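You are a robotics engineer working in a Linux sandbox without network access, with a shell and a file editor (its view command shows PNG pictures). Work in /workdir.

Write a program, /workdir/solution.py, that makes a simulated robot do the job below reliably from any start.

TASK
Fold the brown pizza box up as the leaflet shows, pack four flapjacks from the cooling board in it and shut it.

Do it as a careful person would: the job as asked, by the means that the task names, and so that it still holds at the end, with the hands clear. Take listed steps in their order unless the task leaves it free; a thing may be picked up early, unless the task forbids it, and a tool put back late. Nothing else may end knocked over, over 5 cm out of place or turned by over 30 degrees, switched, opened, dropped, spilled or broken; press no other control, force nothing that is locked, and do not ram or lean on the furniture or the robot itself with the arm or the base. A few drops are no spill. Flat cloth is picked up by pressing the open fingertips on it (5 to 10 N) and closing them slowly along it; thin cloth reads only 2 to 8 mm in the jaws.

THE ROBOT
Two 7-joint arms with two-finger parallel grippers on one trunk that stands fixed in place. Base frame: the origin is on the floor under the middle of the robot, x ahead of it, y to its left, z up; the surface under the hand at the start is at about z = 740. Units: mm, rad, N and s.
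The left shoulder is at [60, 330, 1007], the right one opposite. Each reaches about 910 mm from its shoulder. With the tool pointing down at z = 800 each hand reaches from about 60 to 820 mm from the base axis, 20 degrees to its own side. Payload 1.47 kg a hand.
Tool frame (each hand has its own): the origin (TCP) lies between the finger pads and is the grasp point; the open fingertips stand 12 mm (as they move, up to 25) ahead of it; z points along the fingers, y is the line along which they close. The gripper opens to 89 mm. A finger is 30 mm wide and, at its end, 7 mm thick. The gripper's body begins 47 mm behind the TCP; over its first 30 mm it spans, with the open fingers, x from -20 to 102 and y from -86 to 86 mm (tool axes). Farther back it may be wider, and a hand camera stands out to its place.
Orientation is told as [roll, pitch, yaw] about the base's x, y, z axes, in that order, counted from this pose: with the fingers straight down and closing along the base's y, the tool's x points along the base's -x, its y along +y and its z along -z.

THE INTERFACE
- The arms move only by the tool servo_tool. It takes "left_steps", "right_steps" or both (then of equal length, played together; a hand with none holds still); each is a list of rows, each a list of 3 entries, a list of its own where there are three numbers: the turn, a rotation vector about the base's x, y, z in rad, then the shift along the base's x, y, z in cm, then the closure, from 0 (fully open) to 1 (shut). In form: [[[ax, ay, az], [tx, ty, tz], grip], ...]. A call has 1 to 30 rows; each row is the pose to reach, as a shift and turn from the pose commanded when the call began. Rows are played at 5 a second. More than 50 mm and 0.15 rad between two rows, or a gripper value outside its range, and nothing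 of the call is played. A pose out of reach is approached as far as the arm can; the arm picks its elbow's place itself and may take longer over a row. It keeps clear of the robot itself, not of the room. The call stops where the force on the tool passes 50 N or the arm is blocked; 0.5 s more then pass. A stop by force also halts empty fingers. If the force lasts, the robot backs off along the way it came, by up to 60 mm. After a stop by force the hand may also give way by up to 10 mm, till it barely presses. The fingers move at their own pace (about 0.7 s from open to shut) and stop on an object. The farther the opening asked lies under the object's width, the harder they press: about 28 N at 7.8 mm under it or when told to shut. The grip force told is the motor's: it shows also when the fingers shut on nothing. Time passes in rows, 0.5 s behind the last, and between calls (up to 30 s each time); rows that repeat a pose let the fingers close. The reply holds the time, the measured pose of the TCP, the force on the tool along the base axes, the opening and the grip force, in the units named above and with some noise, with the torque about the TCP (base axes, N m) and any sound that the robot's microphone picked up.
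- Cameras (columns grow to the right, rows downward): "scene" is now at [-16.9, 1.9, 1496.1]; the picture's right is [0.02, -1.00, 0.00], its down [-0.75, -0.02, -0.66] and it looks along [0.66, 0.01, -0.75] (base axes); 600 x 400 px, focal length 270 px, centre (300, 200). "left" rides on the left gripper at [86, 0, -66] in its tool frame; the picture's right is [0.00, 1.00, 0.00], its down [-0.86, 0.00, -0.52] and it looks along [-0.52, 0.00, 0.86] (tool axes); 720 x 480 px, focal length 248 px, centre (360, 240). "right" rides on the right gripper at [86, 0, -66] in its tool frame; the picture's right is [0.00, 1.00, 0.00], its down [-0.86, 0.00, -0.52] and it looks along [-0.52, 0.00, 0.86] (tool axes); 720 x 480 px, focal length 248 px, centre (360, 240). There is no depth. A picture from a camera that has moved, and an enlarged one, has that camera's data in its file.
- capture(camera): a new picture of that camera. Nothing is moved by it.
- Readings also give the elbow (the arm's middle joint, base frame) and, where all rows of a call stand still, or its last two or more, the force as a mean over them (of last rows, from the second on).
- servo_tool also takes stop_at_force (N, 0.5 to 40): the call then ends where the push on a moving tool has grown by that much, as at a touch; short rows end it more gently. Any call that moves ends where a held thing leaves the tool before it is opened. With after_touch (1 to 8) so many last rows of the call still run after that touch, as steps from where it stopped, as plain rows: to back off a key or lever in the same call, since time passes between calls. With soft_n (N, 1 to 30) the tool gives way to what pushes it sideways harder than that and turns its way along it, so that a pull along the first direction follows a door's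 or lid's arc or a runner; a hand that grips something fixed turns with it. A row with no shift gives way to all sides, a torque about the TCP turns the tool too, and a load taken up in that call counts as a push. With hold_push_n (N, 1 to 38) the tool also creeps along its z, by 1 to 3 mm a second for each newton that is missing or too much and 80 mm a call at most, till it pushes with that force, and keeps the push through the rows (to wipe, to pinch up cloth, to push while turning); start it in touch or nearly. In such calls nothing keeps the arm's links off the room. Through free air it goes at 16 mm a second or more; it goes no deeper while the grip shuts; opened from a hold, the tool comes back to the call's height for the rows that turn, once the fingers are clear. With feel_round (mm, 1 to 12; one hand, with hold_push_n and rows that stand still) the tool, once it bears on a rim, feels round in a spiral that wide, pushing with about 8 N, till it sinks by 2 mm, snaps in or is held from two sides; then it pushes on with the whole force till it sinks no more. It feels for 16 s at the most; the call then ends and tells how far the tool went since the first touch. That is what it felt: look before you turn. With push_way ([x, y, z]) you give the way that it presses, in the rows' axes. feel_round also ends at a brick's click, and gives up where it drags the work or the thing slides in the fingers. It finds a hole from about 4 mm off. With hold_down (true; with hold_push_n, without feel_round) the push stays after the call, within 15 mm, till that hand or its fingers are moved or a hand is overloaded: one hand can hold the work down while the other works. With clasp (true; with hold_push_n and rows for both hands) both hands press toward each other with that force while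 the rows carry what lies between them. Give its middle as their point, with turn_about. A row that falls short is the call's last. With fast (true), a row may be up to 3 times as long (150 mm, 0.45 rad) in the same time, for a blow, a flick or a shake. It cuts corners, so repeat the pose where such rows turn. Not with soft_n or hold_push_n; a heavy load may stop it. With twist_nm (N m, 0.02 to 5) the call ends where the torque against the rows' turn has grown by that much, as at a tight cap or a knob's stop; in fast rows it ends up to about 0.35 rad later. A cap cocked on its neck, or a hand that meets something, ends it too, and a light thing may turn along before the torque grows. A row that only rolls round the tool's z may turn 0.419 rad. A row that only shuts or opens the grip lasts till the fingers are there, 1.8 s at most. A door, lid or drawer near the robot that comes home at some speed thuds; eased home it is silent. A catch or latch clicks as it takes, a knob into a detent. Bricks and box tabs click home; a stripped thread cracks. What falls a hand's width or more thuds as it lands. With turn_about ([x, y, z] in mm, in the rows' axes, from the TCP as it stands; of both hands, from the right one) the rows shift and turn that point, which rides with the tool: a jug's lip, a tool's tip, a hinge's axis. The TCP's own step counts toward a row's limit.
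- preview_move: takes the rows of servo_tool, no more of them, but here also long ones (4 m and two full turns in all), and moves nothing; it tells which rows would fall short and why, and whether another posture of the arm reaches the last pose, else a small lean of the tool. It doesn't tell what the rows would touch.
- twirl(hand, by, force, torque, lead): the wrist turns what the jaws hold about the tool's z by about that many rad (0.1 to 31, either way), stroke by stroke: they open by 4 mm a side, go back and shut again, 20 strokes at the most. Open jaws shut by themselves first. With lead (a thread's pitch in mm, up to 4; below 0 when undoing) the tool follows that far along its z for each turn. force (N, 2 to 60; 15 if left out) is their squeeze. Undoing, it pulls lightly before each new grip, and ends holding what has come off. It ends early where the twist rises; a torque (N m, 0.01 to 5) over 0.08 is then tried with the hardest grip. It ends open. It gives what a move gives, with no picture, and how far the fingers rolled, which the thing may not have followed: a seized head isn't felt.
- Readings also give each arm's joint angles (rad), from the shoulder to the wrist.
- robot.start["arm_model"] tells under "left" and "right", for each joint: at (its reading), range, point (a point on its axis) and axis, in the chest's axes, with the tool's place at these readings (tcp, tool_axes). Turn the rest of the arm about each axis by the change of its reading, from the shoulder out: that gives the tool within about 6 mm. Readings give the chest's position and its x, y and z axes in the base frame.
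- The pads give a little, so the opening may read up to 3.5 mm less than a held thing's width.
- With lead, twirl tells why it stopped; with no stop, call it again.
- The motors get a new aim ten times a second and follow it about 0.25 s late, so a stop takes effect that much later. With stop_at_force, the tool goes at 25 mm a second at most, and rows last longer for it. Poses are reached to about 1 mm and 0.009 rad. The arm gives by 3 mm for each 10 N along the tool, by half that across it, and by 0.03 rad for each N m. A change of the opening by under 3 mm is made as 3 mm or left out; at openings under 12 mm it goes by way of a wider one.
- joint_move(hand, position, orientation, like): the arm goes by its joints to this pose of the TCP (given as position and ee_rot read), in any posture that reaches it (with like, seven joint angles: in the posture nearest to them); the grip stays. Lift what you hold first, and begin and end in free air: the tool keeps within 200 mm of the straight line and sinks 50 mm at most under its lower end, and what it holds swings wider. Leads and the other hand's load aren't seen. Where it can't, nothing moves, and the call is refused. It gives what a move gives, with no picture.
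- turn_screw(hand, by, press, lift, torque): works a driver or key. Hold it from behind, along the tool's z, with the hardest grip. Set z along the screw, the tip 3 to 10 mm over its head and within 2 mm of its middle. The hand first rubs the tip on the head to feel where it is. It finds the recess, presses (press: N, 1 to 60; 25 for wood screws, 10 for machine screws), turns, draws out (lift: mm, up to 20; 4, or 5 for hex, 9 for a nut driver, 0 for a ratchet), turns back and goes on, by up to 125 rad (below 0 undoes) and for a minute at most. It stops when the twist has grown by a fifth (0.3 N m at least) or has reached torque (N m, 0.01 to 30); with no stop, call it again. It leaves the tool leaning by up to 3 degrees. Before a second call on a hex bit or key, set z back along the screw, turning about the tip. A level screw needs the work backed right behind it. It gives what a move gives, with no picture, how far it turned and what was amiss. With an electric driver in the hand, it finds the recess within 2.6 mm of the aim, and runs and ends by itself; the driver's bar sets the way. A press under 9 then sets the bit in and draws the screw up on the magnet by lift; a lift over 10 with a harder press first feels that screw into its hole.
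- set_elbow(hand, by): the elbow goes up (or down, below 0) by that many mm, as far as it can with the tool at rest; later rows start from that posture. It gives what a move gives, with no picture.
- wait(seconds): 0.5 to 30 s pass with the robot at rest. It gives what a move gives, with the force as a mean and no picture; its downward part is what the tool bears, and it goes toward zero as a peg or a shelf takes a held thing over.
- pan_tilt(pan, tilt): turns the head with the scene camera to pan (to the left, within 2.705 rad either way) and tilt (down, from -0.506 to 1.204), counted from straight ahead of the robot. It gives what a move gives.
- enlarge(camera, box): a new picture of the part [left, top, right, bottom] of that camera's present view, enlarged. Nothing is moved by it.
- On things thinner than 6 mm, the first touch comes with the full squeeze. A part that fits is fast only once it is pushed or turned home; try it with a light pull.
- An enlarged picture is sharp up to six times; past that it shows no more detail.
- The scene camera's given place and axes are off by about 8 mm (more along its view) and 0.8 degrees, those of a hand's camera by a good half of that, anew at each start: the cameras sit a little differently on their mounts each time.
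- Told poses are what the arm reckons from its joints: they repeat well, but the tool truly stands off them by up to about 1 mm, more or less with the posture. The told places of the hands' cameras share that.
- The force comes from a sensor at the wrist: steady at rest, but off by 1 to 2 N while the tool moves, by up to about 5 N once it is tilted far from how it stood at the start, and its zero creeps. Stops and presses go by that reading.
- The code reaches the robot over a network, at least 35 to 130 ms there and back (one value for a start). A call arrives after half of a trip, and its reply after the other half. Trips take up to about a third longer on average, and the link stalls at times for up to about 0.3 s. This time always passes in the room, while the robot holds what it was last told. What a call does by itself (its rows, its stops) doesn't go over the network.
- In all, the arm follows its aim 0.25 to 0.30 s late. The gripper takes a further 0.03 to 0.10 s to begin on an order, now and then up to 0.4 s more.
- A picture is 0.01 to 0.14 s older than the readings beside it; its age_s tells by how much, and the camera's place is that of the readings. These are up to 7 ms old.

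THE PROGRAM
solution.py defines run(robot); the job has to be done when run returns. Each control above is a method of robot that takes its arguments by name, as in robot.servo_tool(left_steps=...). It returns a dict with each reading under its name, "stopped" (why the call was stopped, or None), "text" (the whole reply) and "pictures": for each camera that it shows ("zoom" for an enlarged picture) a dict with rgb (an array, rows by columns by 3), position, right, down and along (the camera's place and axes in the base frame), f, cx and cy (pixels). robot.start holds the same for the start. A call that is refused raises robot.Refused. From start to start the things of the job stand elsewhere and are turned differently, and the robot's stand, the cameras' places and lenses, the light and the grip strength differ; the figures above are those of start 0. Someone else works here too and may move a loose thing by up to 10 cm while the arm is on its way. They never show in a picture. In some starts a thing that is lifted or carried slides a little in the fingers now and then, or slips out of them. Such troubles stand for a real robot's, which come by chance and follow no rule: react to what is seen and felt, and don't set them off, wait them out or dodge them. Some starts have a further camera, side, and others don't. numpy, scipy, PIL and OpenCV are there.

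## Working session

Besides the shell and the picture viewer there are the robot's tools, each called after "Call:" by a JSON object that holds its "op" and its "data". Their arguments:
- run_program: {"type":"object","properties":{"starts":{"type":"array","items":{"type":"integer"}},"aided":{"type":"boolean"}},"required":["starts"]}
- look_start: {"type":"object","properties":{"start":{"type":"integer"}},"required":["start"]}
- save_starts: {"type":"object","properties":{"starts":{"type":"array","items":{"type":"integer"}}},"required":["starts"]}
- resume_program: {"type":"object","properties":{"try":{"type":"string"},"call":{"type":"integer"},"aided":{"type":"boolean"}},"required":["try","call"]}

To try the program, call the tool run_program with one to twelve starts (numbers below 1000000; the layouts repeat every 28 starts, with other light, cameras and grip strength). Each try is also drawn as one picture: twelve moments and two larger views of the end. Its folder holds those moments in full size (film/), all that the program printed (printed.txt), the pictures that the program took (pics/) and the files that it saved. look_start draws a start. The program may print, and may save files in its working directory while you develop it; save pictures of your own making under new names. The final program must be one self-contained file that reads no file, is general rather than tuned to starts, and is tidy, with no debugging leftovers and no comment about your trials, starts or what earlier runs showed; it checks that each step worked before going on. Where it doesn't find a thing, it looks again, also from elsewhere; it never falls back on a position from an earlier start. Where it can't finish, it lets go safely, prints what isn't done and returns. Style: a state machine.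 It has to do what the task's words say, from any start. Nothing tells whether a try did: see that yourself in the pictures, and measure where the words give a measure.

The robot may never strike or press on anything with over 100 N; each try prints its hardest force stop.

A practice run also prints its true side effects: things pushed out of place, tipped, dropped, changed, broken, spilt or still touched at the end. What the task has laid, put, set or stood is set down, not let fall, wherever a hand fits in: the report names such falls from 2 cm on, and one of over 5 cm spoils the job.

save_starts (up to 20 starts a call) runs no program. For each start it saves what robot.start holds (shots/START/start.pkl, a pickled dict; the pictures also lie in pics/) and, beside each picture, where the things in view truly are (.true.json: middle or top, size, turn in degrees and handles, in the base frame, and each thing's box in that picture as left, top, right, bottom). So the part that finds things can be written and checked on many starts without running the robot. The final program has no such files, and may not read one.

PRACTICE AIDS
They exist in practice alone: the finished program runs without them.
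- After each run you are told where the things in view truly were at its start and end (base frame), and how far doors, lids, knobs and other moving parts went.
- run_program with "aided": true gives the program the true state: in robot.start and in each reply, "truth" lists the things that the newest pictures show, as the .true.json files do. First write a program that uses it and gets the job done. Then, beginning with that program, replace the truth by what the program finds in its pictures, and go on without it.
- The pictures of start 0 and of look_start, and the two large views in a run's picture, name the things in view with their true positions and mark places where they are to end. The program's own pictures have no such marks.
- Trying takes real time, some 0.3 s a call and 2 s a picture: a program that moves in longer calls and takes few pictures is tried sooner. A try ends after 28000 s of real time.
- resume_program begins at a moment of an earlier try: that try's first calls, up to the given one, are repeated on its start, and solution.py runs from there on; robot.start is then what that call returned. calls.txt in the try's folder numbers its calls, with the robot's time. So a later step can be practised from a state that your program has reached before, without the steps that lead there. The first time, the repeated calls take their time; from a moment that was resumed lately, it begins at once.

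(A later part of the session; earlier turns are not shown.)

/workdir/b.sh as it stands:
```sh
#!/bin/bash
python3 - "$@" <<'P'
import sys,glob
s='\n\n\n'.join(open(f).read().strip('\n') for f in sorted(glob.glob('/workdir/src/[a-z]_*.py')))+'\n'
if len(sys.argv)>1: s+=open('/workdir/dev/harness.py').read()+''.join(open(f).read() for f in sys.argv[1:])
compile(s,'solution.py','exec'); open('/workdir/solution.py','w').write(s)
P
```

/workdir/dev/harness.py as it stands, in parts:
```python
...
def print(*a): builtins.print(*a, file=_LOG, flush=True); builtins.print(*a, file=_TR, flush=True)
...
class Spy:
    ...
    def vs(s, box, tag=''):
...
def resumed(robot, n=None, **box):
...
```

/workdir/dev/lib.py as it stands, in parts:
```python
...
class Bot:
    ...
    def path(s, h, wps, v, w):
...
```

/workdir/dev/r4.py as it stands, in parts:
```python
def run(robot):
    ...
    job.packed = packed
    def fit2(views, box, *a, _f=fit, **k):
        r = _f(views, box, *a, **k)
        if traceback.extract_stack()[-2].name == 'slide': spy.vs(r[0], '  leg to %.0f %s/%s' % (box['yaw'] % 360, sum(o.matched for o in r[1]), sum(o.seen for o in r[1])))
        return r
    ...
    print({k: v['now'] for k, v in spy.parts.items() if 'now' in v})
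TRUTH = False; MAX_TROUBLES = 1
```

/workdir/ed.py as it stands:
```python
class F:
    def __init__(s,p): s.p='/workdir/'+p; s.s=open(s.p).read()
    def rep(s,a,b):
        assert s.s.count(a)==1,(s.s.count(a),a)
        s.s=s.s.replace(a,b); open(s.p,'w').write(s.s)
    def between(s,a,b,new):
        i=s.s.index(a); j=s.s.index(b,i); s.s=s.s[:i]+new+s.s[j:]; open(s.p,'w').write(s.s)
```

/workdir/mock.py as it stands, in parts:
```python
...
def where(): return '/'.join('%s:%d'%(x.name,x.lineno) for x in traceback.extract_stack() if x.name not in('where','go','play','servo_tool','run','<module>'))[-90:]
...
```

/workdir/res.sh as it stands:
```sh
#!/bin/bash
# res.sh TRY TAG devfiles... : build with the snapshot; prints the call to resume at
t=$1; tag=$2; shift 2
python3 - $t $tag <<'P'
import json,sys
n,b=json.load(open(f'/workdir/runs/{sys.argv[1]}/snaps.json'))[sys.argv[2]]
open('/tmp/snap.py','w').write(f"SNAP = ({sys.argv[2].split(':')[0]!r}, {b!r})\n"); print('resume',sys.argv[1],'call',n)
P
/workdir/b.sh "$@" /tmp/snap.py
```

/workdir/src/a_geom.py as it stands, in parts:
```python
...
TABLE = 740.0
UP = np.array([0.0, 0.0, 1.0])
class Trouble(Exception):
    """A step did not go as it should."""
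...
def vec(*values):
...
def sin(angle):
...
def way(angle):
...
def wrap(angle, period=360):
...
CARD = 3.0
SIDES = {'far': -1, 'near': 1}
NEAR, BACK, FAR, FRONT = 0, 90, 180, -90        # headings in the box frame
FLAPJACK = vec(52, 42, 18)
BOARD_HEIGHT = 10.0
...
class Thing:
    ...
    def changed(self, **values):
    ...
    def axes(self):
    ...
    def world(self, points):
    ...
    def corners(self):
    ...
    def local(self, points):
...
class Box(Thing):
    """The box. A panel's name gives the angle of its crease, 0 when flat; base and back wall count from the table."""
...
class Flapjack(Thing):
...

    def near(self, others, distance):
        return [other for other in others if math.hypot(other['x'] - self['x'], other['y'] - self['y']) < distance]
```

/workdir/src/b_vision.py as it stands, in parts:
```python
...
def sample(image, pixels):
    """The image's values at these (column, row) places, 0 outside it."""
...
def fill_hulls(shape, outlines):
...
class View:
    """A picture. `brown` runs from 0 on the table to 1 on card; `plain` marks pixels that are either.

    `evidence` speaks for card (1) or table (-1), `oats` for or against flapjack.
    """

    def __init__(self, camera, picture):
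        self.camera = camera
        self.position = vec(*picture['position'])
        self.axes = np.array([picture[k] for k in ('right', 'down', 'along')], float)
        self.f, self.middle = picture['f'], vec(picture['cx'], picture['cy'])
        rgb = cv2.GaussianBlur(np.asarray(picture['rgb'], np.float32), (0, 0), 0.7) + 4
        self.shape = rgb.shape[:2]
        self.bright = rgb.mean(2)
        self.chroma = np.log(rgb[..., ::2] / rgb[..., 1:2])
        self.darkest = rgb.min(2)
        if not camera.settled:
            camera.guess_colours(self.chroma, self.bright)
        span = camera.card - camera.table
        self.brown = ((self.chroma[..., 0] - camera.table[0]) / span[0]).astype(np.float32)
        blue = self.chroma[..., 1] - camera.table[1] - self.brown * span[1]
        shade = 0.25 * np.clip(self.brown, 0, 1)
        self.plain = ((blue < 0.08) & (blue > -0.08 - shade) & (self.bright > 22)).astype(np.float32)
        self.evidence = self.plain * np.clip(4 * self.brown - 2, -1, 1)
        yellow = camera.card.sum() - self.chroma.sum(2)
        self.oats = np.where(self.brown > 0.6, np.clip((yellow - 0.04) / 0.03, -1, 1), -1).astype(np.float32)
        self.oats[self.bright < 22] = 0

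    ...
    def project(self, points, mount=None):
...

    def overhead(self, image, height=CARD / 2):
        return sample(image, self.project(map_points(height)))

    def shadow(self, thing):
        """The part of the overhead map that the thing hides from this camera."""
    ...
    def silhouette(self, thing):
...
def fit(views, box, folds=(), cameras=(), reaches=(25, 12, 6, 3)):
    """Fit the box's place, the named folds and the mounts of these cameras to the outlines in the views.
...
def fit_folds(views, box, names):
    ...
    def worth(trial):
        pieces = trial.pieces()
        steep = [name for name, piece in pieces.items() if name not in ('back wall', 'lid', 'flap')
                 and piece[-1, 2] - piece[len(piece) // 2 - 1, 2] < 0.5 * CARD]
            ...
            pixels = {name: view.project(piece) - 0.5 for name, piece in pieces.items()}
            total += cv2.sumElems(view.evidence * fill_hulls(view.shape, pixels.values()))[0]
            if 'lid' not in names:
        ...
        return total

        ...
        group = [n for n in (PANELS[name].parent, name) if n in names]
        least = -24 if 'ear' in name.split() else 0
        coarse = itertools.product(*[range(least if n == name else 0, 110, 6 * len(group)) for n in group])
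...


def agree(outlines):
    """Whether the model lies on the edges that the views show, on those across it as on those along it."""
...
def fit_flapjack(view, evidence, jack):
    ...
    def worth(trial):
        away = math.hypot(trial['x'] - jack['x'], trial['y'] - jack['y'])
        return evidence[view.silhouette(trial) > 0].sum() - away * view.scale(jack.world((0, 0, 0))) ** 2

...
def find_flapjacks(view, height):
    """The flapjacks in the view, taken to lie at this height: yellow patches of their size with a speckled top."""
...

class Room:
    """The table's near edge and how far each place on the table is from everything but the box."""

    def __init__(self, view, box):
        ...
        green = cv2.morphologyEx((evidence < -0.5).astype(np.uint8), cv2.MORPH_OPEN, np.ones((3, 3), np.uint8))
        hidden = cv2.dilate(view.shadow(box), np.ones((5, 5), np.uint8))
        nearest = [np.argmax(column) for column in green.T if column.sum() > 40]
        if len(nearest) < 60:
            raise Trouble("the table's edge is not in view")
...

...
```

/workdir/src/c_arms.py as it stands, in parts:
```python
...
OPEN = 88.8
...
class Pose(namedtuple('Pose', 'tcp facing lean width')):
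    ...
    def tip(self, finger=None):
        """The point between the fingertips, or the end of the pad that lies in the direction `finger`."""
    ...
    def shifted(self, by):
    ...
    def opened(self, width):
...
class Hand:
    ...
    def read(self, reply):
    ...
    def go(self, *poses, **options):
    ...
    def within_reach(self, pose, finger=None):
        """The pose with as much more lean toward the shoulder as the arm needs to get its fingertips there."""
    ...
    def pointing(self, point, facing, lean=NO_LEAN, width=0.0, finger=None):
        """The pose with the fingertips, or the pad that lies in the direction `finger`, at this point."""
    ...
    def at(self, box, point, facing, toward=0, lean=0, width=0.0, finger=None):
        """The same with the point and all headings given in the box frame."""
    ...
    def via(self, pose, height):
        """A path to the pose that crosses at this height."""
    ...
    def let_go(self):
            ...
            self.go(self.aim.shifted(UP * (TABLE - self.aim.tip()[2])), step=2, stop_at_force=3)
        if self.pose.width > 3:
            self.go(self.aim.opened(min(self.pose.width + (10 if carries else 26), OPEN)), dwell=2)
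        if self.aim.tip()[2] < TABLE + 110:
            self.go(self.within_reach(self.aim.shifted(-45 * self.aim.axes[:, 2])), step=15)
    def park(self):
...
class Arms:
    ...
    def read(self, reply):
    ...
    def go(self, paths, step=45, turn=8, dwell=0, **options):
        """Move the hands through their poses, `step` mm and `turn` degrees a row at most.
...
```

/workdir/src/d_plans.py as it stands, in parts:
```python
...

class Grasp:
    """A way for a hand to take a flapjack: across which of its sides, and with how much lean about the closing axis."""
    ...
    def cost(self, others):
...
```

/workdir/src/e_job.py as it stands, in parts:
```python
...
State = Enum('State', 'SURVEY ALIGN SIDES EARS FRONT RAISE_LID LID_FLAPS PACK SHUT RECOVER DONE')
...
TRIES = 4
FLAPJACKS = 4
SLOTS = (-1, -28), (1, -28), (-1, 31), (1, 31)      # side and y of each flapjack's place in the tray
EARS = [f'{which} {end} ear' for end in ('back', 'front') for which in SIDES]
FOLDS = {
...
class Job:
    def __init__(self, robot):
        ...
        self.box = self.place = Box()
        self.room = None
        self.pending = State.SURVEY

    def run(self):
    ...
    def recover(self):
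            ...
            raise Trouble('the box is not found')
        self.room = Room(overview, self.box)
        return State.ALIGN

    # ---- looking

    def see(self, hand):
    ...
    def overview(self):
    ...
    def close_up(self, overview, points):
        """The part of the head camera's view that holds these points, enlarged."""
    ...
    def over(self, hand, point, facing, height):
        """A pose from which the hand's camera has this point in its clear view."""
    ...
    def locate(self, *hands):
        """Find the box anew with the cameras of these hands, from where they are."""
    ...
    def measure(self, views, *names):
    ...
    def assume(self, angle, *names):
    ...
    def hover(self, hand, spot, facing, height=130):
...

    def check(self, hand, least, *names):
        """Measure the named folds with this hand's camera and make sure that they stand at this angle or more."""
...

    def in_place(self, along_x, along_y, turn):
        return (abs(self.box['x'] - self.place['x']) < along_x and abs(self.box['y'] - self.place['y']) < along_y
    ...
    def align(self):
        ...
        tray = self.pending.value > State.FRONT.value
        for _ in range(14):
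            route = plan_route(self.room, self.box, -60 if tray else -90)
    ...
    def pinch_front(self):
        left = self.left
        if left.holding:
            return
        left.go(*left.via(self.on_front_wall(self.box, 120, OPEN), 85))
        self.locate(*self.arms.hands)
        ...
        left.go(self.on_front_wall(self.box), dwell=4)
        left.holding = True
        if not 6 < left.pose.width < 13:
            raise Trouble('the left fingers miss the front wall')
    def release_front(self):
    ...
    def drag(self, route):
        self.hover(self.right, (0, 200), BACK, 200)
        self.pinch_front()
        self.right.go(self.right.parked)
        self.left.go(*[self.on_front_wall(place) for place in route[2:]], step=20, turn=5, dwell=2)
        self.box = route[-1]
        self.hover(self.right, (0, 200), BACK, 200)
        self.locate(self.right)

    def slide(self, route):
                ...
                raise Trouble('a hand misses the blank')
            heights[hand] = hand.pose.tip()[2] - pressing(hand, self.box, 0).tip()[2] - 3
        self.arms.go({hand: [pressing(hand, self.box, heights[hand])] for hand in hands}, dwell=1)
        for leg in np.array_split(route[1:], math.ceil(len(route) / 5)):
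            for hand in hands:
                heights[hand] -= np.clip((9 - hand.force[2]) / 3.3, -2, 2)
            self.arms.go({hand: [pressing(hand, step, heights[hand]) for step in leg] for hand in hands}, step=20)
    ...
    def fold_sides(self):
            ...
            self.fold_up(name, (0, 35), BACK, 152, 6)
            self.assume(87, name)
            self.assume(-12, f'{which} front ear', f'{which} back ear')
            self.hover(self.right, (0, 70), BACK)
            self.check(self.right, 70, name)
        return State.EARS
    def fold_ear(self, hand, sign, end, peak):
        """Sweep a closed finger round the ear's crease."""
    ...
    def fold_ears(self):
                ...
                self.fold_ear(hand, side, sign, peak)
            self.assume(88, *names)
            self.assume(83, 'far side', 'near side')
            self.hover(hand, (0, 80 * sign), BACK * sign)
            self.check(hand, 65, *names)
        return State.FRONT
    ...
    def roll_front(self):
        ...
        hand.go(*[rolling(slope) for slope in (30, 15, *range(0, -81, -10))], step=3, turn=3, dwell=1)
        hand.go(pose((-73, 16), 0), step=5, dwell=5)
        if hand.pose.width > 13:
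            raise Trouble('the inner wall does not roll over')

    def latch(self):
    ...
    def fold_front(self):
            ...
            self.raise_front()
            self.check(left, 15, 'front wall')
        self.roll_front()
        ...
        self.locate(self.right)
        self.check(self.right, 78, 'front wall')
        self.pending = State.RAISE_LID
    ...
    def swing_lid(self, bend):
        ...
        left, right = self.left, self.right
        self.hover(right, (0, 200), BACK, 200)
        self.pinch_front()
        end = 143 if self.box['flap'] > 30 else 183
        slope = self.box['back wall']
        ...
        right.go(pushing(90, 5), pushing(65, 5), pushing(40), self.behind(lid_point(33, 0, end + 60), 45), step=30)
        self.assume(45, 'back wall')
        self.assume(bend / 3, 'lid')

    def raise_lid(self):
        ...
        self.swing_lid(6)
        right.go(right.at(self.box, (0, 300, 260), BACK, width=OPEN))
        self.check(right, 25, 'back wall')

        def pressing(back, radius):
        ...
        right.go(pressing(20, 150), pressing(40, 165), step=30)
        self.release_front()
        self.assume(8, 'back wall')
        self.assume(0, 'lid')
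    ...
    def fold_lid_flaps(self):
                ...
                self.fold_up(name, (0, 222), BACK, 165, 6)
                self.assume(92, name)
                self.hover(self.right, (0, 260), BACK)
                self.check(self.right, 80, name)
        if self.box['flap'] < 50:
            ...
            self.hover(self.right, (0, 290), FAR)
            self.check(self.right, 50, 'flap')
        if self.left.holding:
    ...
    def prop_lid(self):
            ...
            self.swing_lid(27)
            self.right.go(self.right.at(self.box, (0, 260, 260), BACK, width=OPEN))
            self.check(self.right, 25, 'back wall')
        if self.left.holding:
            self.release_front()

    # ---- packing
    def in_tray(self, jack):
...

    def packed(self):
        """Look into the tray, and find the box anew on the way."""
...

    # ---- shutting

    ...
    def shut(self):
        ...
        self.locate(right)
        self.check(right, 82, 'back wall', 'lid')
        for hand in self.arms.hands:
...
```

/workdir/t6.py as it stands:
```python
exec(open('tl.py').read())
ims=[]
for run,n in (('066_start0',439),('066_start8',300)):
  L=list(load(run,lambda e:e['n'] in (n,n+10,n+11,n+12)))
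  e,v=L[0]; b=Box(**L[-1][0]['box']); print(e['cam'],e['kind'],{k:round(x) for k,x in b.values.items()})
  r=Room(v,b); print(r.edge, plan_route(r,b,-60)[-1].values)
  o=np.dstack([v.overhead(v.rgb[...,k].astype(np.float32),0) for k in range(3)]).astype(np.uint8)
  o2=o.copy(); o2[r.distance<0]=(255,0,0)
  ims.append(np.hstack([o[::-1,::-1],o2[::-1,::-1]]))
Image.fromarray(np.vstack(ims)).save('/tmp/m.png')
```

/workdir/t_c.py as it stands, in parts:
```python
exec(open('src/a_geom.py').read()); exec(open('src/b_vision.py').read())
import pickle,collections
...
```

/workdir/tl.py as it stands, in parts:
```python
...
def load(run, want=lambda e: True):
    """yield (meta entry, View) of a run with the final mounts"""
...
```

```bash
cd /workdir && cat > /tmp/e1.py <<'P'
import sys; sys.path.insert(0,'/workdir')
from ed import F
v=F('src/b_vision.py')
v.rep('''    `evidence` speaks for card (1) or table (-1), `oats` for or against flapjack.''','''    `evidence` speaks for card (1) or table (-1), `oats` for or against flapjack; `floor` marks the tiles.''')
v.rep('''        yellow = camera.card''','''        self.floor = (blue > 0.08) & (self.brown > 0.85) & (self.bright > 30)
        yellow = camera.card''')
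v.rep('''    def overhead(self, image''','''    def speckle(self):
        """How mottled the picture is round each pixel; thin lines count for little."""
        shades = np.log(self.darkest + 10)
        ripple = cv2.blur(abs(shades - cv2.GaussianBlur(shades, (0, 0), 2)), (3, 3))
        return cv2.medianBlur(np.clip(2000 * ripple, 0, 255).astype(np.uint8), 11).astype(np.float32)

    def overhead(self, image''')
v.rep("cv2.sumElems(view.evidence * fill_hulls(view.shape, pixels.values()))[0]","cv2.sumElems((view.evidence - view.floor) * fill_hulls(view.shape, pixels.values()))[0]")
v.rep("least = -24 if 'ear'","least = -36 if 'ear'")
v.rep('''        hidden = cv2.dilate(view.shadow(box), np.ones((5, 5), np.uint8))
''','''        hidden = cv2.dilate(view.shadow(box), np.ones((5, 5), np.uint8))
        hidden |= cv2.dilate(hidden, np.ones((25, 25), np.uint8)) & (view.overhead(view.bright, 0) < 45)
''')
v.rep('''class Room:''','''def covered_floor(view, box):
    """The (x, y) in the tray, one for each 4 square mm, at which the bright and mottled top of a flapjack shows."""
    grid = np.stack(np.meshgrid(np.arange(-74, 75, 2), np.arange(-60, 69, 2), [CARD + FLAPJACK[2]]), -1)[:, :, 0]
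    pixels = view.project(box.world(grid))
    speckle, bright = sample(view.speckle(), pixels), sample(view.bright, pixels)
    smooth = speckle < np.percentile(speckle, 20) + 28
    covered = (~smooth & (bright > np.median(bright[smooth]))).astype(np.uint8)
    covered = cv2.morphologyEx(covered, cv2.MORPH_CLOSE, np.ones((3, 3), np.uint8))
    return grid[cv2.morphologyEx(covered, cv2.MORPH_OPEN, np.ones((7, 7), np.uint8)) > 0][:, :2]


class Room:''')

c=F('src/c_arms.py')
c.rep('''        if self.pose.width > 3:
            self.go(self.aim.opened(min(self.pose.width + (10 if carries else 26), OPEN)), dwell=2)
''','''        if carries or 3 < self.pose.width < 32:
            self.go(self.aim.opened(max(self.pose.width + 8, 32)), dwell=2)
''')

d=F('src/d_plans.py')
d.rep('''class Grasp:''','''def free_spot(covered, span):
    """Where in the tray a flapjack held across this span, and the fingers beside it, have most room."""
    half = vec(span + 20, FLAPJACK[:2].sum() - span + 4) / 2
    spots = np.array([(x, y) for x in range(-44, 45, 2) for y in range(-44, 47, 2)
                      if abs(x) + half[0] < 75 and abs(y - 2) + half[1] < 68])
    overlap = 4 * (abs(spots[:, None] - covered) < half).all(2).sum(1)
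    astray = np.hypot(abs(spots[:, 0]) - 9 - span / 2, abs(spots[:, 1] - 2) - 30)
    return spots[np.argmin(overlap + 12 * astray - np.sign(spots[:, 1]))]


class Grasp:''')

j=F('src/e_job.py')
j.rep('''SLOTS = (-1, -28), (1, -28), (-1, 31), (1, 31)      # side and y of each flapjack's place in the tray
''','')
j.rep('''        self.room = None
''','''        self.room = None
        self.packed = 0
''')
j.rep('''        self.room = Room(overview, self.box)
        return State.ALIGN

    # ---- looking''','''        self.room = Room(overview, self.box)
        return self.pending if self.in_place(14, 30, 6) else State.ALIGN

    # ---- looking''')
j.between('    def check(self, hand','    def in_place','''    def check(self, hand, least, names, others=()):
        """Make sure with this hand's camera that the named folds stand at this angle or more; measure others too."""
        expected = {name: self.box[name] for name in names}
        self.measure([self.see(hand)], *names, *others)
        for name in names:
            if self.box[name] < least:
                raise Trouble(f'the {name} stands at only {self.box[name]:.0f} degrees')
        self.box = self.box.changed(**expected)

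''')
j.rep('''        self.box = route[-1]
        self.hover(self.right, (0, 200), BACK, 200)
''','''        self.box = route[-1]
        self.release_front()
        self.hover(self.right, (0, 200), BACK, 200)
''')
j.rep('''        left = self.left
        if left.holding:
            return
        left.go(*left.via(self.on_front_wall''','''        """Take the tray by its front wall with the left hand, while the right one looks on."""
        left = self.left
        self.hover(self.right, (0, 200), BACK, 200)
        left.go(*left.via(self.on_front_wall''')
j.rep('''        left.holding = True
        if not 6''','''        if not 6''')
j.rep('''        self.hover(self.right, (0, 200), BACK, 200)
        self.pinch_front()
        self.right.go(self.right.parked)''','''        self.pinch_front()
        self.right.go(self.right.parked)''')
j.rep('''            self.assume(87, name)
            self.assume(-12, f'{which} front ear', f'{which} back ear')
            self.hover(self.right, (0, 70), BACK)
            self.check(self.right, 70, name)''','''            ears = f'{which} front ear', f'{which} back ear'
            self.assume(87, name)
            self.assume(-15, *ears)
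            self.hover(self.right, (0, 70), BACK)
            self.check(self.right, 70, [name], ears)''')
j.rep("self.assume(88, *names)","self.assume(88 + 4 * sign, *names)")
j.rep("self.check(hand, 65, *names)","self.check(hand, 65, names)")
j.rep('''        hand.go(pose((-73, 16), 0), step=5, dwell=5)
        if hand.pose.width > 13:
            raise Trouble('the inner wall does not roll over')
''','''        for height in 16, 22, 25:
            hand.go(pose((-73, height), 0), step=5, dwell=5)
            if hand.pose.width < 11.5:
                return
        raise Trouble('the inner wall does not roll over')
''')
j.rep("self.check(left, 15, 'front wall')","self.check(left, 15, ['front wall'])")
j.rep("self.check(self.right, 78, 'front wall')","self.check(self.right, 78, ['front wall'])")
j.rep('''        self.hover(right, (0, 200), BACK, 200)
        self.pinch_front()
        end =''','''        self.pinch_front()
        for which, sign in SIDES.items():
            if self.box[f'{which} back ear'] < 80:
                self.fold_ear(right, sign, 1, 166)
                self.assume(92, f'{which} back ear')
                self.hover(right, (0, 200), BACK, 200)
        end =''')
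j.rep('''        self.assume(45, 'back wall')
        self.assume(bend / 3, 'lid')
''','''        right.go(right.at(self.box, (0, 280, 260), BACK, width=OPEN))
        self.assume(0, 'far back ear', 'near back ear')
        self.assume(40, 'back wall')
        self.assume(bend / 3, 'lid')
        self.check(right, 25, ['back wall'], ['lid'])
        self.assume(92, 'far back ear', 'near back ear')
''')
j.rep('''        right.go(right.at(self.box, (0, 300, 260), BACK, width=OPEN))
        self.check(right, 25, 'back wall')
''','')
j.rep("self.assume(92, name)","self.assume(96, name)")
j.rep("self.check(self.right, 80, name)","self.check(self.right, 80, [name])")
j.rep("self.check(self.right, 50, 'flap')","self.check(self.right, 50, ['flap'])")
j.rep('''            self.right.go(self.right.at(self.box, (0, 260, 260), BACK, width=OPEN))
            self.check(self.right, 25, 'back wall')
        if self.left.holding:
            self.release_front()
''','''            self.release_front()
''')
j.rep("self.check(right, 82, 'back wall', 'lid')","self.check(right, 82, ['back wall', 'lid'])")
j.between('    def packed(self):','    # ---- shutting','''    def look_into_tray(self):
        """Find the box anew, count the flapjacks in it and return the places that they cover."""
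        self.hover(self.left, (0, -10), FRONT)
        view, = self.locate(self.left)
        covered = covered_floor(view, self.box)
        self.packed = max(self.packed, round(4 * len(covered) / FLAPJACK[:2].prod()))
        return covered

    def outside(self, view, height=BOARD_HEIGHT):
        return [jack for jack in find_flapjacks(view, height) if jack['x'] > self.room.edge and not self.in_tray(jack)]

    def find_loose(self):
        """Look for the flapjacks outside the box: with the head, then from two places with the left hand."""
        left, found = self.left, []
        left.park()
        middle = vec(self.room.edge + 250, self.box['y'] + 280, TABLE)
        for facing in None, 90, 0:
            if facing is None:
                view = self.close_up(self.overview(), middle + vec((-250, 280, 0), (280, -400, 0), (-250, -400, 0)))
            else:
                left.go(self.over(left, middle, facing, 260))
                view = self.see(left)
            found += [jack for jack in self.outside(view) if not jack.near(found, 35)]
            if len(found) + self.packed >= FLAPJACKS:
                break
        if not found:
            raise Trouble('no more flapjacks are found')
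        return sorted(found, key=lambda jack: math.dist((jack['x'], jack['y']), left.shoulder[:2]))

    def approach(self, jack, others):
        """Bring the open fingers down astride the flapjack, watching it on the way.

        Returns the grasp, or None if it lies otherwise than thought, and where it and the others are now.
        """
        left = self.left
        grasp = min((Grasp(left, jack, quarter) for quarter in range(4)), key=lambda g: g.cost(others))
        if grasp.lean == math.inf:
            raise Trouble('a flapjack is out of reach')
        left.go(*left.via(left.within_reach(grasp.over(jack, 85)), 100))
        for height, shift, turn in (85, 14, 20), (34, 5, 8):
            left.go(left.within_reach(grasp.over(jack, height)), step=20)
            seen = sorted(self.outside(self.see(left), jack['z']), key=jack.distance)
            if not seen and height > 50:
                raise Trouble('a flapjack is not where it was')
            if not seen:
                return None, jack, others
            before, (jack, *others) = jack, seen
            jack = jack.changed(yaw=before['yaw'] + wrap(jack['yaw'] - before['yaw'], 180))
            if jack.distance(before) > shift or abs(jack['yaw'] - before['yaw']) > turn:
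                return None, jack, others
        left.go(grasp.over(jack, 24), grasp.over(jack, -jack['z'] - 4), step=2.5, stop_at_force=3)
        ground = left.pose.tip()[2] - grasp.over(jack, 0).tip()[2] + jack['z']
        if abs(ground - jack['z']) > 5:
            left.go(left.aim.shifted(UP * 30), step=15)
            return None, jack.changed(z=0.0 if ground < 5 else BOARD_HEIGHT), others
        return grasp, jack, others

    def pick(self, jack, others):
        """Take a flapjack up gently. Returns the grasp and the flapjack."""
        left = self.left
        for _ in range(6):
            grasp, jack, others = self.approach(jack, others)
            if not grasp:
                continue
            left.go(left.aim._replace(tcp=left.pose.tcp + 3 * UP).opened(grasp.span + 4), dwell=2)
            left.go(left.aim.opened(grasp.span - 2.8), dwell=3)
            if left.grip > 1.5:
                left.loaded = True
                left.go(left.within_reach(left.aim.shifted(UP * 28)), step=10)
                return grasp, jack
            left.go(left.aim.opened(grasp.span + 16), dwell=2)
        raise Trouble('the fingers do not get hold of a flapjack')

    def put(self, grasp, spot):
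        """Carry the flapjack low over the table to the front of the tray, then over its wall and set it down."""
        left, (x, y) = self.left, spot

        def pose(x, y, height):
            return left.at(self.box, (x, y, height + 1 + 15 * sin(grasp.lean)), FRONT, BACK, grasp.lean, left.aim.width)

        gate = pose(x, -135, 38)
        corner = gate.shifted(vec(0, max(0, left.aim.tcp[1] - gate.tcp[1]), 0))
        corner = corner.shifted(vec(np.clip(left.aim.tcp[0] - gate.tcp[0], 0, 80), 0, 0))
        left.go(corner, gate, step=35)
        seen, outlines = fit([self.close_up(self.overview(), self.box.corners())], self.box)
        if not agree(outlines) or np.linalg.norm(seen.world((0, 0, 0)) - self.box.world((0, 0, 0))) > 10:
            raise Trouble('the box is not where it was')
        if left.grip < 1.5:
            raise Trouble('the flapjack has slipped out')
        left.go(pose(x, -115, 64), pose(x, y, 64), step=35)
        for share in 1, 0.6, 0.2:
            left.go(pose(share * x, share * y, 64))
            left.go(pose(share * x, share * y, 18), step=5, stop_at_force=3)
            if left.force[2] < 2 and left.pose.tip()[2] < pose(x, y, 20).tip()[2]:
                left.go(pose(share * x, share * y, CARD - 4), step=1.5, stop_at_force=3)
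            if left.pose.tip()[2] < pose(x, y, 36).tip()[2]:
                break
        else:
            raise Trouble('the flapjack does not go into the tray')
        self.packed += left.grip > 1.5
        left.loaded = False
        left.go(left.aim.opened(grasp.span + 6), dwell=2)
        left.go(left.aim.shifted(-60 * left.aim.axes[:, 2]), step=20)

    def pack(self):
        self.right.park()
        covered, loose = self.look_into_tray(), []
        while self.packed < FLAPJACKS:
            loose = loose or self.find_loose()
            grasp, jack = self.pick(loose[-1], loose[:-1])
            loose.remove(min(loose, key=jack.distance))
            self.put(grasp, free_spot(covered, grasp.span))
            before, covered = covered, self.look_into_tray()
            if len(covered) < len(before) + 30:
                raise Trouble('the flapjack does not show in the tray')
        return State.SHUT

''')
g=F('src/a_geom.py')
g.rep('''    def near(self, others, distance):
        return [other for other in others if math.hypot(other['x'] - self['x'], other['y'] - self['y']) < distance]
''','''    def distance(self, other):
        return math.hypot(other['x'] - self['x'], other['y'] - self['y'])
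''')
j.rep("if not jack.near(found, 35)]","if all(jack.distance(other) > 35 for other in found)]")
v=F('src/b_vision.py')
v.rep('''        away = math.hypot(trial['x'] - jack['x'], trial['y'] - jack['y'])
        return evidence[view.silhouette(trial) > 0].sum() - away * view''','''        return evidence[view.silhouette(trial) > 0].sum() - trial.distance(jack) * view''')
P
python3 /tmp/e1.py && ./b.sh && cat > t7.py <<'P'
exec(open('tl.py').read())
ims=[]
for a in sys.argv[1:]:
    run,n=a.split('/')
    for e,v in load(run,lambda e:('look_into_tray' in e['where'] or 'packed' in e['where']) if n=='all' else e['n']==int(n)):
        b=fit([v],Box(**e['box']))[0]
        c=covered_floor(v,b); im=v.rgb.copy()
        for p in v.project(b.world(np.c_[c,np.full(len(c),21)])): im[int(p[1]),int(p[0])]=(0,0,255)
        print(run,e['n'],'%.2f'%(4*len(c)/52/42),free_spot(c,42),[b.local(t['centre']).round() for t in e['truth'] if t['name']=='flapjack' and abs(b.local(t['centre'])).max()<80]); ims.append(im[90:340,200:520])
ims+=[ims[0]*0]*(-len(ims)%5)
Image.fromarray(np.vstack([np.hstack(ims[k:k+5]) for k in range(0,len(ims),5)])).save('/tmp/m.png')
P
python3 t7.py 066_start0/all 066_start8/all; python3 t6.py | cut -c1-100
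```

```text
066_start0 415 0.00 [-30  32] []
066_start0 433 0.91 [-30  32] [array([-30., -26.,  12.])]
066_start0 461 0.92 [-30  32] [array([-29., -27.,  12.])]
066_start8 279 0.00 [-30  32] []
066_start8 322 0.91 [-30  32] [array([-30., -27.,  12.])]
scene scene {'x': 522, 'y': -48, 'yaw': 181, 'far side': 90, 'far front ear': 90, 'far back ear': 91
361.5 {'x': np.float64(526.5), 'y': np.float64(-60.0), 'yaw': np.float64(180.0), 'far side': 90, 'fa
scene scene {'x': 502, 'y': -51, 'yaw': 180, 'far side': 90, 'far front ear': 90, 'far back ear': 89
313.5 {'x': np.int64(525), 'y': np.int64(-60), 'yaw': np.float64(180.0), 'far side': 90, 'far front 
```

```bash
cd /workdir && cat > /tmp/e2.py <<'P'
import sys; sys.path.insert(0,'/workdir')
from ed import F
j=F('src/e_job.py')
j.between('    def look_into_tray','    def outside','''    def look_into_tray(self):
        """Find the box anew, and return the places in it that flapjacks cover."""
        self.hover(self.left, (0, -10), FRONT)
        view, = self.locate(self.left)
        return covered_floor(view, self.box)

''')
j.between('        left.go(pose(x, -115, 64)','    # ---- shutting','''        left.go(pose(x, -115, 64), step=35)
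        for share in 1, 0.6, 0.2:
            left.go(pose(share * x, share * y, 64), step=35)
            if not left.go(pose(share * x, share * y, 14), step=5, stop_at_force=3):
                left.go(pose(share * x, share * y, CARD - 4), step=1.5, stop_at_force=3)
            height = left.pose.tip()[2] - pose(x, y, CARD).tip()[2]
            if height < 30:
                left.loaded = False
                left.go(left.aim.opened(grasp.span + 6), dwell=2)
                left.go(left.aim.shifted(-60 * left.aim.axes[:, 2]), step=20)
                return height
        raise Trouble('the flapjack does not go into the tray')

    def pack(self):
        self.right.park()
        covered, loose = self.look_into_tray(), []
        self.packed = max(self.packed, round(len(covered) / ONE_FLAPJACK))
        while self.packed < FLAPJACKS:
            loose = loose or self.find_loose()
            grasp, jack = self.pick(loose[-1], loose[:-1])
            loose.remove(min(loose, key=jack.distance))
            stacked = self.put(grasp, free_spot(covered, grasp.span)) > 12
            before, covered = covered, self.look_into_tray()
            if len(covered) - len(before) < ONE_FLAPJACK / 4 and not stacked:
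                raise Trouble('the flapjack does not show in the tray')
            self.packed += 1
        return State.SHUT

''')
j.rep('''then over its wall and set it down."""''','''then over its wall, and set it down.

        Returns how high over the tray's floor it came to rest.
        """''')
j.rep('''FLAPJACKS = 4
''','''FLAPJACKS = 4
ONE_FLAPJACK = 510      # places that it covers on the tray's floor
''')
j.rep("left.grip > 1.5:\n                left.loaded","left.grip > 1.5:\n                left.loaded")
r=F('dev/r4.py')
r.between('    def packed(','    def fit2','''    def looked(_f=job.look_into_tray):
        r = _f(); print('  cover %.2f' % (len(r) / ONE_FLAPJACK), 'true', [(job.box.local(t['centre']).round(), round(wrap(t['yaw'] - job.box['yaw'], 180)), t['tilt']) for t in spy.jacks if abs(job.box.local(t['centre'])).max() < 90]); return r
    job.look_into_tray = looked
    def outside(view, *a, _f=job.outside):
        r = _f(view, *a); T = [Flapjack(x=t['centre'][0], y=t['centre'][1], yaw=t['yaw']) for t in spy.jacks]
        errs = [(lambda t: '(%.0f %.0f %.0f)' % (j['x'] - t['x'], j['y'] - t['y'], wrap(j['yaw'] - t['yaw'], 180)))(min(T, key=j.distance)) for j in r] if T else len(r)
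        print(f'  #{spy.n} jacks', *errs if T else [errs], 'of', len(T)); return r
    job.outside = outside
''')
r.rep("if traceback.extract_stack()[-2].name == 'slide': spy.vs(r[0], '  leg to","if traceback.extract_stack()[-2].name in ('slide', 'put'): spy.vs(r[0], '  leg to")
P
python3 /tmp/e2.py && ./b.sh && cat > dev/x1.py <<'P'
def run(robot):
    spy, job = resumed(robot)
    L, R = hands = job.arms.hands
    def truth():
        spy.capture(camera='scene'); t = spy.fresh['box']; return vec(*t['centre'][:2], t['yaw'])
    spots = {L: (0, 225), R: (0, -45)}
    sign = -1
    for name, lean, toward, width, force, step in (('as is', 10, 0, 0, 9, 20), ('fast', 10, 0, 0, 9, 45), ('slow', 10, 0, 0, 9, 6), ('20N', 10, 0, 0, 20, 20), ('4N', 10, 0, 0, 4, 20), ('upright', 0, 0, 0, 9, 20),
                                     ('open', 0, 0, 60, 9, 20), ('open89', 0, 0, 88, 9, 20), ('pad', 25, 90, 60, 9, 20), ('pad40', 40, 90, 60, 9, 20), ('back', 25, 90, 0, 9, 20)):
        a = truth(); box = job.box = job.box.changed(x=a[0], y=a[1], yaw=a[2])
        def pose(hand, h, dx=0):
            facing = 90 * hand.side if not toward else 0
            way_ = facing + toward * hand.side
            p = hand.pointing(box.world((*spots[hand], CARD + h)) + vec(dx, 0, 0), facing, lean * way(way_), width, way(way_) if toward else None)
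            return p
        job.arms.go({h: h.via(pose(h, 14), 40) for h in hands}, dwell=2)
        hs = {}
        for h in hands:
            h.go(pose(h, -6), step=2, stop_at_force=2); hs[h] = (h.pose.tcp - pose(h, 0).tcp)[2] - force / 3.3
        for _ in range(2):
            job.arms.go({h: [pose(h, hs[h])] for h in hands}, dwell=2)
            for h in hands: hs[h] -= np.clip((force - h.force[2]) / 3.3, -3, 3)
        job.arms.go({h: [pose(h, hs[h], 70 * sign)] for h in hands}, step=step, dwell=1)
        f = [h.force for h in hands]
        job.arms.go({h: [pose(h, 40, 70 * sign)] for h in hands})
        print(name, (truth() - a) * vec(sign, 1, 1), *f); sign = -sign
P
./res.sh 066_start0 align dev/x1.py
```

```text
resume 066_start0 call 25
```

Call:
{"op": "resume_program", "data": {"try": "066_start0", "call": 25, "aided": true}}

```text
start 0: the program ran to its end; ended at 180 s after 101 calls; force stops 0; side effects: none; picture: runs/067_start0/film.png
truly, at the start (base frame, mm): brown pizza box middle [599.0, -243.0, 741.0], turned 6.0 degrees; flapjack middle [563.0, 287.0, 759.0], turned -95.0 degrees; brown pizza box inside top [598.0, -241.0, 743.0], turned 6.0 degrees; flapjack middle [717.0, 285.0, 759.0], turned -92.0 degrees; flapjack middle [485.0, 264.0, 759.0], turned -88.0 degrees; flapjack middle [639.0, 262.0, 759.0], turned -85.0 degrees; brown pizza box left back ear middle [483.0, -155.0, 741.0], turned to 0.0 degrees (shut 90.0, open 0.0); brown pizza box left lid wing middle [482.0, -55.0, 741.0], turned to 0.0 degrees (shut 90.0, open 0.0); brown pizza box left side middle [493.0, -255.0, 741.0], turned to -0.0 degrees (shut 90.0, open 0.0); brown pizza box back wall middle [588.0, -143.0, 741.0], turned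 to -0.0 degrees (shut 90.0, open 0.0); brown pizza box lid middle [577.0, -48.0, 741.0], turned to 0.0 degrees (shut 90.0, open 0.0); brown pizza box left front ear middle [505.0, -356.0, 741.0], turned to -0.0 degrees (shut 90.0, open 0.0); brown pizza box lid flap middle [567.0, 42.0, 741.0], turned to 0.0 degrees (shut 90.0, open 0.0); brown pizza box right back ear middle [692.0, -132.0, 741.0], turned to 0.0 degrees (shut 90.0, open 0.0); brown pizza box front wall middle [610.0, -343.0, 741.0], turned to -0.0 degrees (shut 90.0, open 0.0); brown pizza box right lid wing middle [672.0, -35.0, 741.0], turned to 0.0 degrees (shut 90.0, open 0.0)
truly, at the end (base frame, mm): brown pizza box middle [575.0, -247.0, 742.0], turned 13.0 degrees; flapjack middle [563.0, 287.0, 759.0], turned -95.0 degrees; brown pizza box inside top [575.0, -245.0, 743.0], turned 13.0 degrees; flapjack middle [717.0, 285.0, 759.0], turned -92.0 degrees; flapjack middle [485.0, 264.0, 759.0], turned -88.0 degrees; flapjack middle [639.0, 262.0, 759.0], turned -85.0 degrees; brown pizza box lid middle [532.0, -55.0, 741.0], turned to -0.0 degrees (shut 90.0, open 0.0); brown pizza box lid flap middle [512.0, 33.0, 742.0], turned to 0.2 degrees (shut 90.0, open 0.0); brown pizza box front wall middle [598.0, -345.0, 742.0], turned to 0.0 degrees (shut 90.0, open 0.0); brown pizza box wall top middle [604.0, -372.0, 742.0], turned to 0.0 degrees (shut 90.0, open 0.0); brown pizza box left lid wing middle [438.0, -73.0, 742.0], turned to 0.2 degrees (shut 90.0, open 0.0); brown pizza box inner wall middle [610.0, -398.0, 742.0], turned to 0.0 degrees (shut 90.0, open 0.0); brown pizza box left front ear middle [495.0, -370.0, 742.0], turned to 0.2 degrees (shut 90.0, open 0.0); brown pizza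 box left side middle [472.0, -270.0, 742.0], turned to 0.1 degrees (shut 90.0, open 0.0); brown pizza box right lid wing middle [624.0, -31.0, 742.0], turned to 0.1 degrees (shut 90.0, open 0.0); brown pizza box right front ear middle [701.0, -323.0, 742.0], turned to 0.4 degrees (shut 90.0, open 0.0)
truly, parts that move: brown pizza box left back ear turns from 90 (shut) to 0 (open) degrees: 0 at the start, 0 to 0 on the way, 0 at the end; brown pizza box left lid wing turns from 90 (shut) to 0 (open) degrees: 0 at the start, 0 to 0.2 on the way, 0.2 at the end; brown pizza box left side turns from 90 (shut) to 0 (open) degrees: -0 at the start, -0 to 0.1 on the way, 0.1 at the end; brown pizza box back wall turns from 90 (shut) to 0 (open) degrees: -0 at the start, -0 to -0 on the way, -0 at the end; brown pizza box lid turns from 90 (shut) to 0 (open) degrees: 0 at the start, 0 to 0 on the way, -0 at the end; brown pizza box left front ear turns from 90 (shut) to 0 (open) degrees: -0 at the start, -0 to 0.3 on the way, 0.2 at the end; brown pizza box lid flap turns from 90 (shut) to 0 (open) degrees: 0 at the start, 0 to 0.2 on the way, 0.2 at the end; brown pizza box right back ear turns from 90 (shut) to 0 (open) degrees: 0 at the start, 0 to 0 on the way, 0 at the end
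```

```bash
cd /workdir && cat runs/067_start0/log.txt; cat dev/steps.py | grep -n "^def "
```

```text
as is [53. -1.  1.] [ 3.1 -0.4  7.1] [ 2.1 -1.2  5.5]
fast [54. -1.  0.] [-3.7  0.1  9.5] [-3.4 -1.3  8.1]
slow [57. -1.  0.] [3.  0.6 7.6] [ 3.5 -1.3  7.5]
20N [63. -2.  0.] [-6.8  1.3 15.2] [-6.6 -2.1 16. ]
4N [48.  1.  1.] [ 1.6 -0.4  4.8] [ 2.  -1.3  4. ]
upright [60. -1.  1.] [-3.8  0.2  9.4] [-3.2 -1.   7.7]
open [39.  0.  0.] [2.9 0.2 7.6] [ 3.1 -1.1  6.8]
   ! 95  stopped in row 4 (right hand): the held thing left the tool; the commanded pose is now the measured one
   ! 97  stopped in row 2 (right hand): the held thing left the tool; the commanded pose is now the measured one
open89 [55.  0.  1.] [-3.1 -0.3 10.6] [-1.4 -0.7  9.5]
pad [46.  2.  2.] [0.3 0.7 3.7] [ 1.6 -0.5  2.1]
pad40 [46.  0.  1.] [-1.5  0.8  4.2] [-1.4 -1.9  3.5]
back [59. -1.  0.] [2.3 0.6 6.5] [ 2.7 -1.6  5.9]
1:def rad(d): return math.radians(d)
2:def look(b, k=75, tag=''):
8:def peek(b, cam, tag=''):
12:def begin(robot):
14:def tip(p, R, w=0): return p - R @ V(0, 0, reach(w))
15:def sh(b, t, h):
19:def press(b, h, x, y, R, w, n, z=3):
25:def up(b, h, dz=70):
27:def side(b, s):
48:def ear(b, h, s, e, end=140):
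60:def lift(b, h, f, n, L, z0, force, angles, v=3):
71:def side2(b, s, force, stages):
84:def release(b, h, dz=40):
87:def edgelift(b, h, f, n, L, force=12, top=50, z0=None):
107:def side(b, s):
120:def edgelift(b, h, f, n, L, force=12):
137:def side(b, s):
150:def ear(b, h, s, e, end=140):
161:def press(b, h, x, y, R, w, n, z=3, bias=(0, 0)):
168:def edgelift(b, h, f, n, L, force=12, crack=38, top=50):
187:def press(b, h, x, y, R, w, n, z=3, bias=(0, 0)):
197:def side(b, s, peak=150):
211:def front_crease(b):
225:def front_up(b, z0):
233:def sync(b, h):
237:def release(b, h, dz=40):
240:def front_lift(b, s=1, force=7, top=32):
258:def front_roll(b, z0):
272:def front_lift(b, force=4.5, top=44):
289:def fine(b, cam, keys):
292:def front_lift(b, force=5, top=48):
313:def front_lift(b, force=5, top=70):
331:def front_roll(b, z0):
356:def lift2(b, h, f, n, L, force, first, top, K=()):
370:def side(b, s, peak=170):
386:def lift2(b, h, f, n, L, force, first, top, K=()):
400:def side(b, s, peak=170):
416:def side(b, s, peak=160):
428:def ear(b, h, s, e, end=150):
439:def tray(b):
456:def shift_box(b, centre, yaw):
463:def tab(b, O, out, cam, L, K, peak=178):
478:def frame(b, O, out, cam):
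484:def flatten(b, O, out, cam, K, peak=178):
493:def crack(b, O, out, cam, L, K):
498:def flatten(b, O, out, cam, K, peak=178, lean=8):
507:def raise_lid(b):
519:def lidpt(a, phi, r, n=0):
522:def raise_lid(b):
533:def raise_lid(b):
542:def close_lid(b, a0, p0):
554:def close_lid(b, a0, p0):
565:def close_lid(b, a0, p0):
575:def close_lid(b, a0):
586:def flatten(b, O, out, cam, K, peak=178, lean=8):
594:def flatten(b, O, out, cam, K, peak=178, lean=8, w=88.8):
603:def close_lid(b, a0):
615:def jacks(b):
618:def pack(b, t, x, y):
633:def pack(b, t, x, y, under):
646:def straddle(b, P, lam, w=88.8):
649:def lam_for(phi, P=(79.5, 38)):
653:def flap_pt(phi, psi, r, n=1.5):
656:def guide(b, P, lam=55):
659:def crack_lid(b):
669:def shut(b):
684:def step6(b, centre, yaw):
```

```bash
cd /workdir && cat > /tmp/e3.py <<'P'
import sys; sys.path.insert(0,'/workdir')
from ed import F
j=F('src/e_job.py')
j.rep("tip()[2] - 3\n        self.arms.go","tip()[2] - 5\n        self.arms.go")
j.rep("(9 - hand.force[2]) / 3.3","(19 - hand.force[2]) / 3.3")
j.rep("for _ in range(14):","for _ in range(20):")
P
python3 /tmp/e3.py; cat mock.py
```

```text
import subprocess,sys,pickle,json,traceback
subprocess.run(['./b.sh']); exec(open('solution.py').read())
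np.set_printoptions(precision=1, suppress=True, linewidth=200)
class Mock:
    class Refused(Exception): pass
    def __init__(s,start):
        s.start=start; s.t=0; s.P={h:[vec(*start[h+'_position']),FINGERS_DOWN.copy(),88.8] for h in ('left','right')}; s.F={'left':0,'right':0}; s.gap=(1e9,)
    def reply(s,stopped=None):
        r=dict(stopped=stopped,text='click click')
        for h,(p,R,w) in s.P.items():
            r.update({h+'_position':p,h+'_ee_rot':Rotation.from_matrix(R@FINGERS_DOWN).as_euler('xyz'),h+'_width':max(w,9) if h=='left' and any(x.name in('pinch_front','roll_front') for x in traceback.extract_stack()) else w,h+'_force':[0,0,s.F[h]],h+'_grip_force':5})
        return r
    def servo_tool(s,**k):
        tr={}
        for h in s.P:
            rows=k.get(h+'_steps')
            if not rows: continue
            assert len(rows)<=30; p,R,w=s.P[h]; a=np.zeros(3);b=np.eye(3); tr[h]=[]
            for rv,t,g in rows:
                assert np.linalg.norm(vec(*t)*10-a)<50 and np.linalg.norm(to_rotvec(from_rotvec(rv)@b.T))<0.15,(rv,t)
                a,b=vec(*t)*10,from_rotvec(rv); tr[h].append((p+a,b@R,88.8*(1-g)))
                q=Pose.from_reading(p+a,Rotation.from_matrix(b@R@FINGERS_DOWN).as_euler('xyz'),88.8*(1-g)); o=getattr(job.arms,h).overstretch(q)
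                if o>3 or abs(q.facing)>131 or q.tip()[2]<733: print('  pose',h,'over %.0f facing %.0f z %.0f'%(o,q.facing,q.tip()[2]),where())
            s.P[h]=list(tr[h][-1]); s.F[h]=k.get('hold_push_n',0); n=len(rows)
        def pts(p,R,w): return np.array([(0,y*w/2,20) for y in(-1,1)]+[(x,y*(48+38*w/88.8),-60) for x in(-15,15) for y in(-1,0,1)]+[(x,y,z) for x in(-45,45) for y in(-40,40) for z in(-110,-160,-210,-260)]+[(102,y,-70) for y in(-40,40)])@R.T+p
        for i in range(n):
            A,B=[pts(*(tr[h][i] if h in tr else s.P[h])) for h in s.P]; d=np.linalg.norm(A[:,None]-B,axis=2).min()
            if d<45: print('  close %.0f'%d,where()); break
        s.t+=n*0.2+0.7
        return s.reply('changed by' if 'stop_at_force' in k else None)
    def wait(s,seconds): s.t+=seconds; return s.reply()
    def pan_tilt(s,**k): return s.reply()
    def joint_move(s,hand,position,orientation,like): s.P[hand][:2]=vec(*position),Rotation.from_euler('xyz',orientation).as_matrix()@FINGERS_DOWN; return s.reply()
def where(): return '/'.join('%s:%d'%(x.name,x.lineno) for x in traceback.extract_stack() if x.name not in('where','go','play','servo_tool','run','<module>'))[-90:]
for st in map(int,sys.argv[1:]):
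    d=pickle.load(open(f'shots/{st}/start.pkl','rb')); T=json.load(open(f'shots/{st}/pics/000_scene.true.json'))['things']
    m=Mock(d); job=Job(m); t=[x for x in T if x['name']=='brown pizza box'][0]
    J=[Flapjack(x=x['centre'][0],y=x['centre'][1],yaw=x['yaw'],z=10) for x in T if x['name']=='flapjack']; IN=[]
    def survey():
        job.arms.take_posture(); job.box=Box(x=t['centre'][0],y=t['centre'][1],yaw=t['yaw']); job.room=Room(View(job.head,d['pictures']['scene']),job.box); job.pending=State.SIDES; return State.ALIGN
    job.survey=survey; job.see=lambda h:None; job.locate=lambda *h,**k:[None for _ in h]; job.measure=lambda *a:None
    job.overview=lambda:None; fit=lambda v,b,*a,**k:(b,[]); job.close_up=lambda *a:None
    find_flapjacks=lambda v,z:list(IN) if z==CARD else list(J)
    def put(g,side,y,_f=job.put):
        _f(g,side,y); J.remove(g.jack); p=job.box.world((30*side,y,0)); IN.append(Flapjack(x=p[0],y=p[1],z=3)); print('  put',side,y,g.span,g.lean,round(g.facing))
    job.put=put
    def rec(): raise SystemExit
    job.recover=rec
    try: job.run()
    except SystemExit: pass
    print(st,'t=%.0f'%m.t,job.box['x'],job.box['y'])
```

```bash
cd /workdir && cat > /tmp/e4.py <<'P'
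import sys; sys.path.insert(0,'/workdir')
from ed import F
m=F('mock.py')
m.between("    find_flapjacks=lambda","    job.put=put",'''    find_flapjacks=lambda v,z:list(J); agree=lambda o:True
    covered_floor=lambda v,b:np.array([(p[0]+u,p[1]+w) for p,s in IN for u in range(-int(s/2)+1,int(s/2),2) for w in range(-int(47-s/2)+1,int(47-s/2),2)]).reshape(-1,2)
    def put(g,spot,_f=job.put):
        r=_f(g,spot); J.remove(min(J,key=g.jack.distance)); IN.append((spot,g.span)); print('  put',spot,g.span,g.lean,round(g.facing)); return r
''')
m.rep("        s.t+=n*0.2+0.7\n","""        s.t+=n*0.2+0.7
        if 'stop_at_force' in k and 'approach' in where(): s.P['left'][0]=s.P['left'][0]+UP*14
""")
P
python3 /tmp/e4.py; python3 mock.py 0 3 19 2>&1 | grep -v "close\|z 73" | tail -30
```

```text
  pose left over -219 facing 113 z 727 align:1045/slide:1104
  pose left over -219 facing 113 z 727 align:1045/slide:1104
  pose left over -219 facing 113 z 727 align:1045/slide:1104
  pose right over -139 facing -67 z 727 align:1045/slide:1104
  pose right over -139 facing -67 z 727 align:1045/slide:1104
  pose right over -139 facing -67 z 727 align:1045/slide:1104
  put [-30  32] 42.0 0 88
  put [30 32] 42.0 0 95
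  put [-30 -28] 42.0 0 85
  put [ 30 -28] 42.0 0 92
The box is folded, packed and shut.
0 t=604 526.5 -60.0
  put [-36  32] 52.0 29 1
  put [34 32] 52.0 12 8
  put [-30 -28] 42.0 0 88
  put [ 30 -28] 42.0 0 95
The box is folded, packed and shut.
3 t=586 508.5 40.0
  pose left over -190 facing 84 z 729 align:1045/slide:1104
  pose left over -199 facing 84 z 729 align:1045/slide:1104
  pose left over -208 facing 84 z 729 align:1045/slide:1104
  pose right over -242 facing -96 z 729 align:1045/slide:1104
  pose right over -251 facing -96 z 729 align:1045/slide:1104
  pose right over -261 facing -96 z 729 align:1045/slide:1104
  put [-36  32] 52.0 10 -6
  put [30 32] 42.0 0 92
  put [-30 -28] 42.0 0 82
  put [ 30 -28] 42.0 0 88
The box is folded, packed and shut.
19 t=585 510.5 -60.0
```

```bash
cd /workdir && sed -i 's/MAX_TROUBLES = 1/MAX_TROUBLES = 3/' dev/r4.py && ./b.sh dev/r4.py
```

```text
(no output)
```

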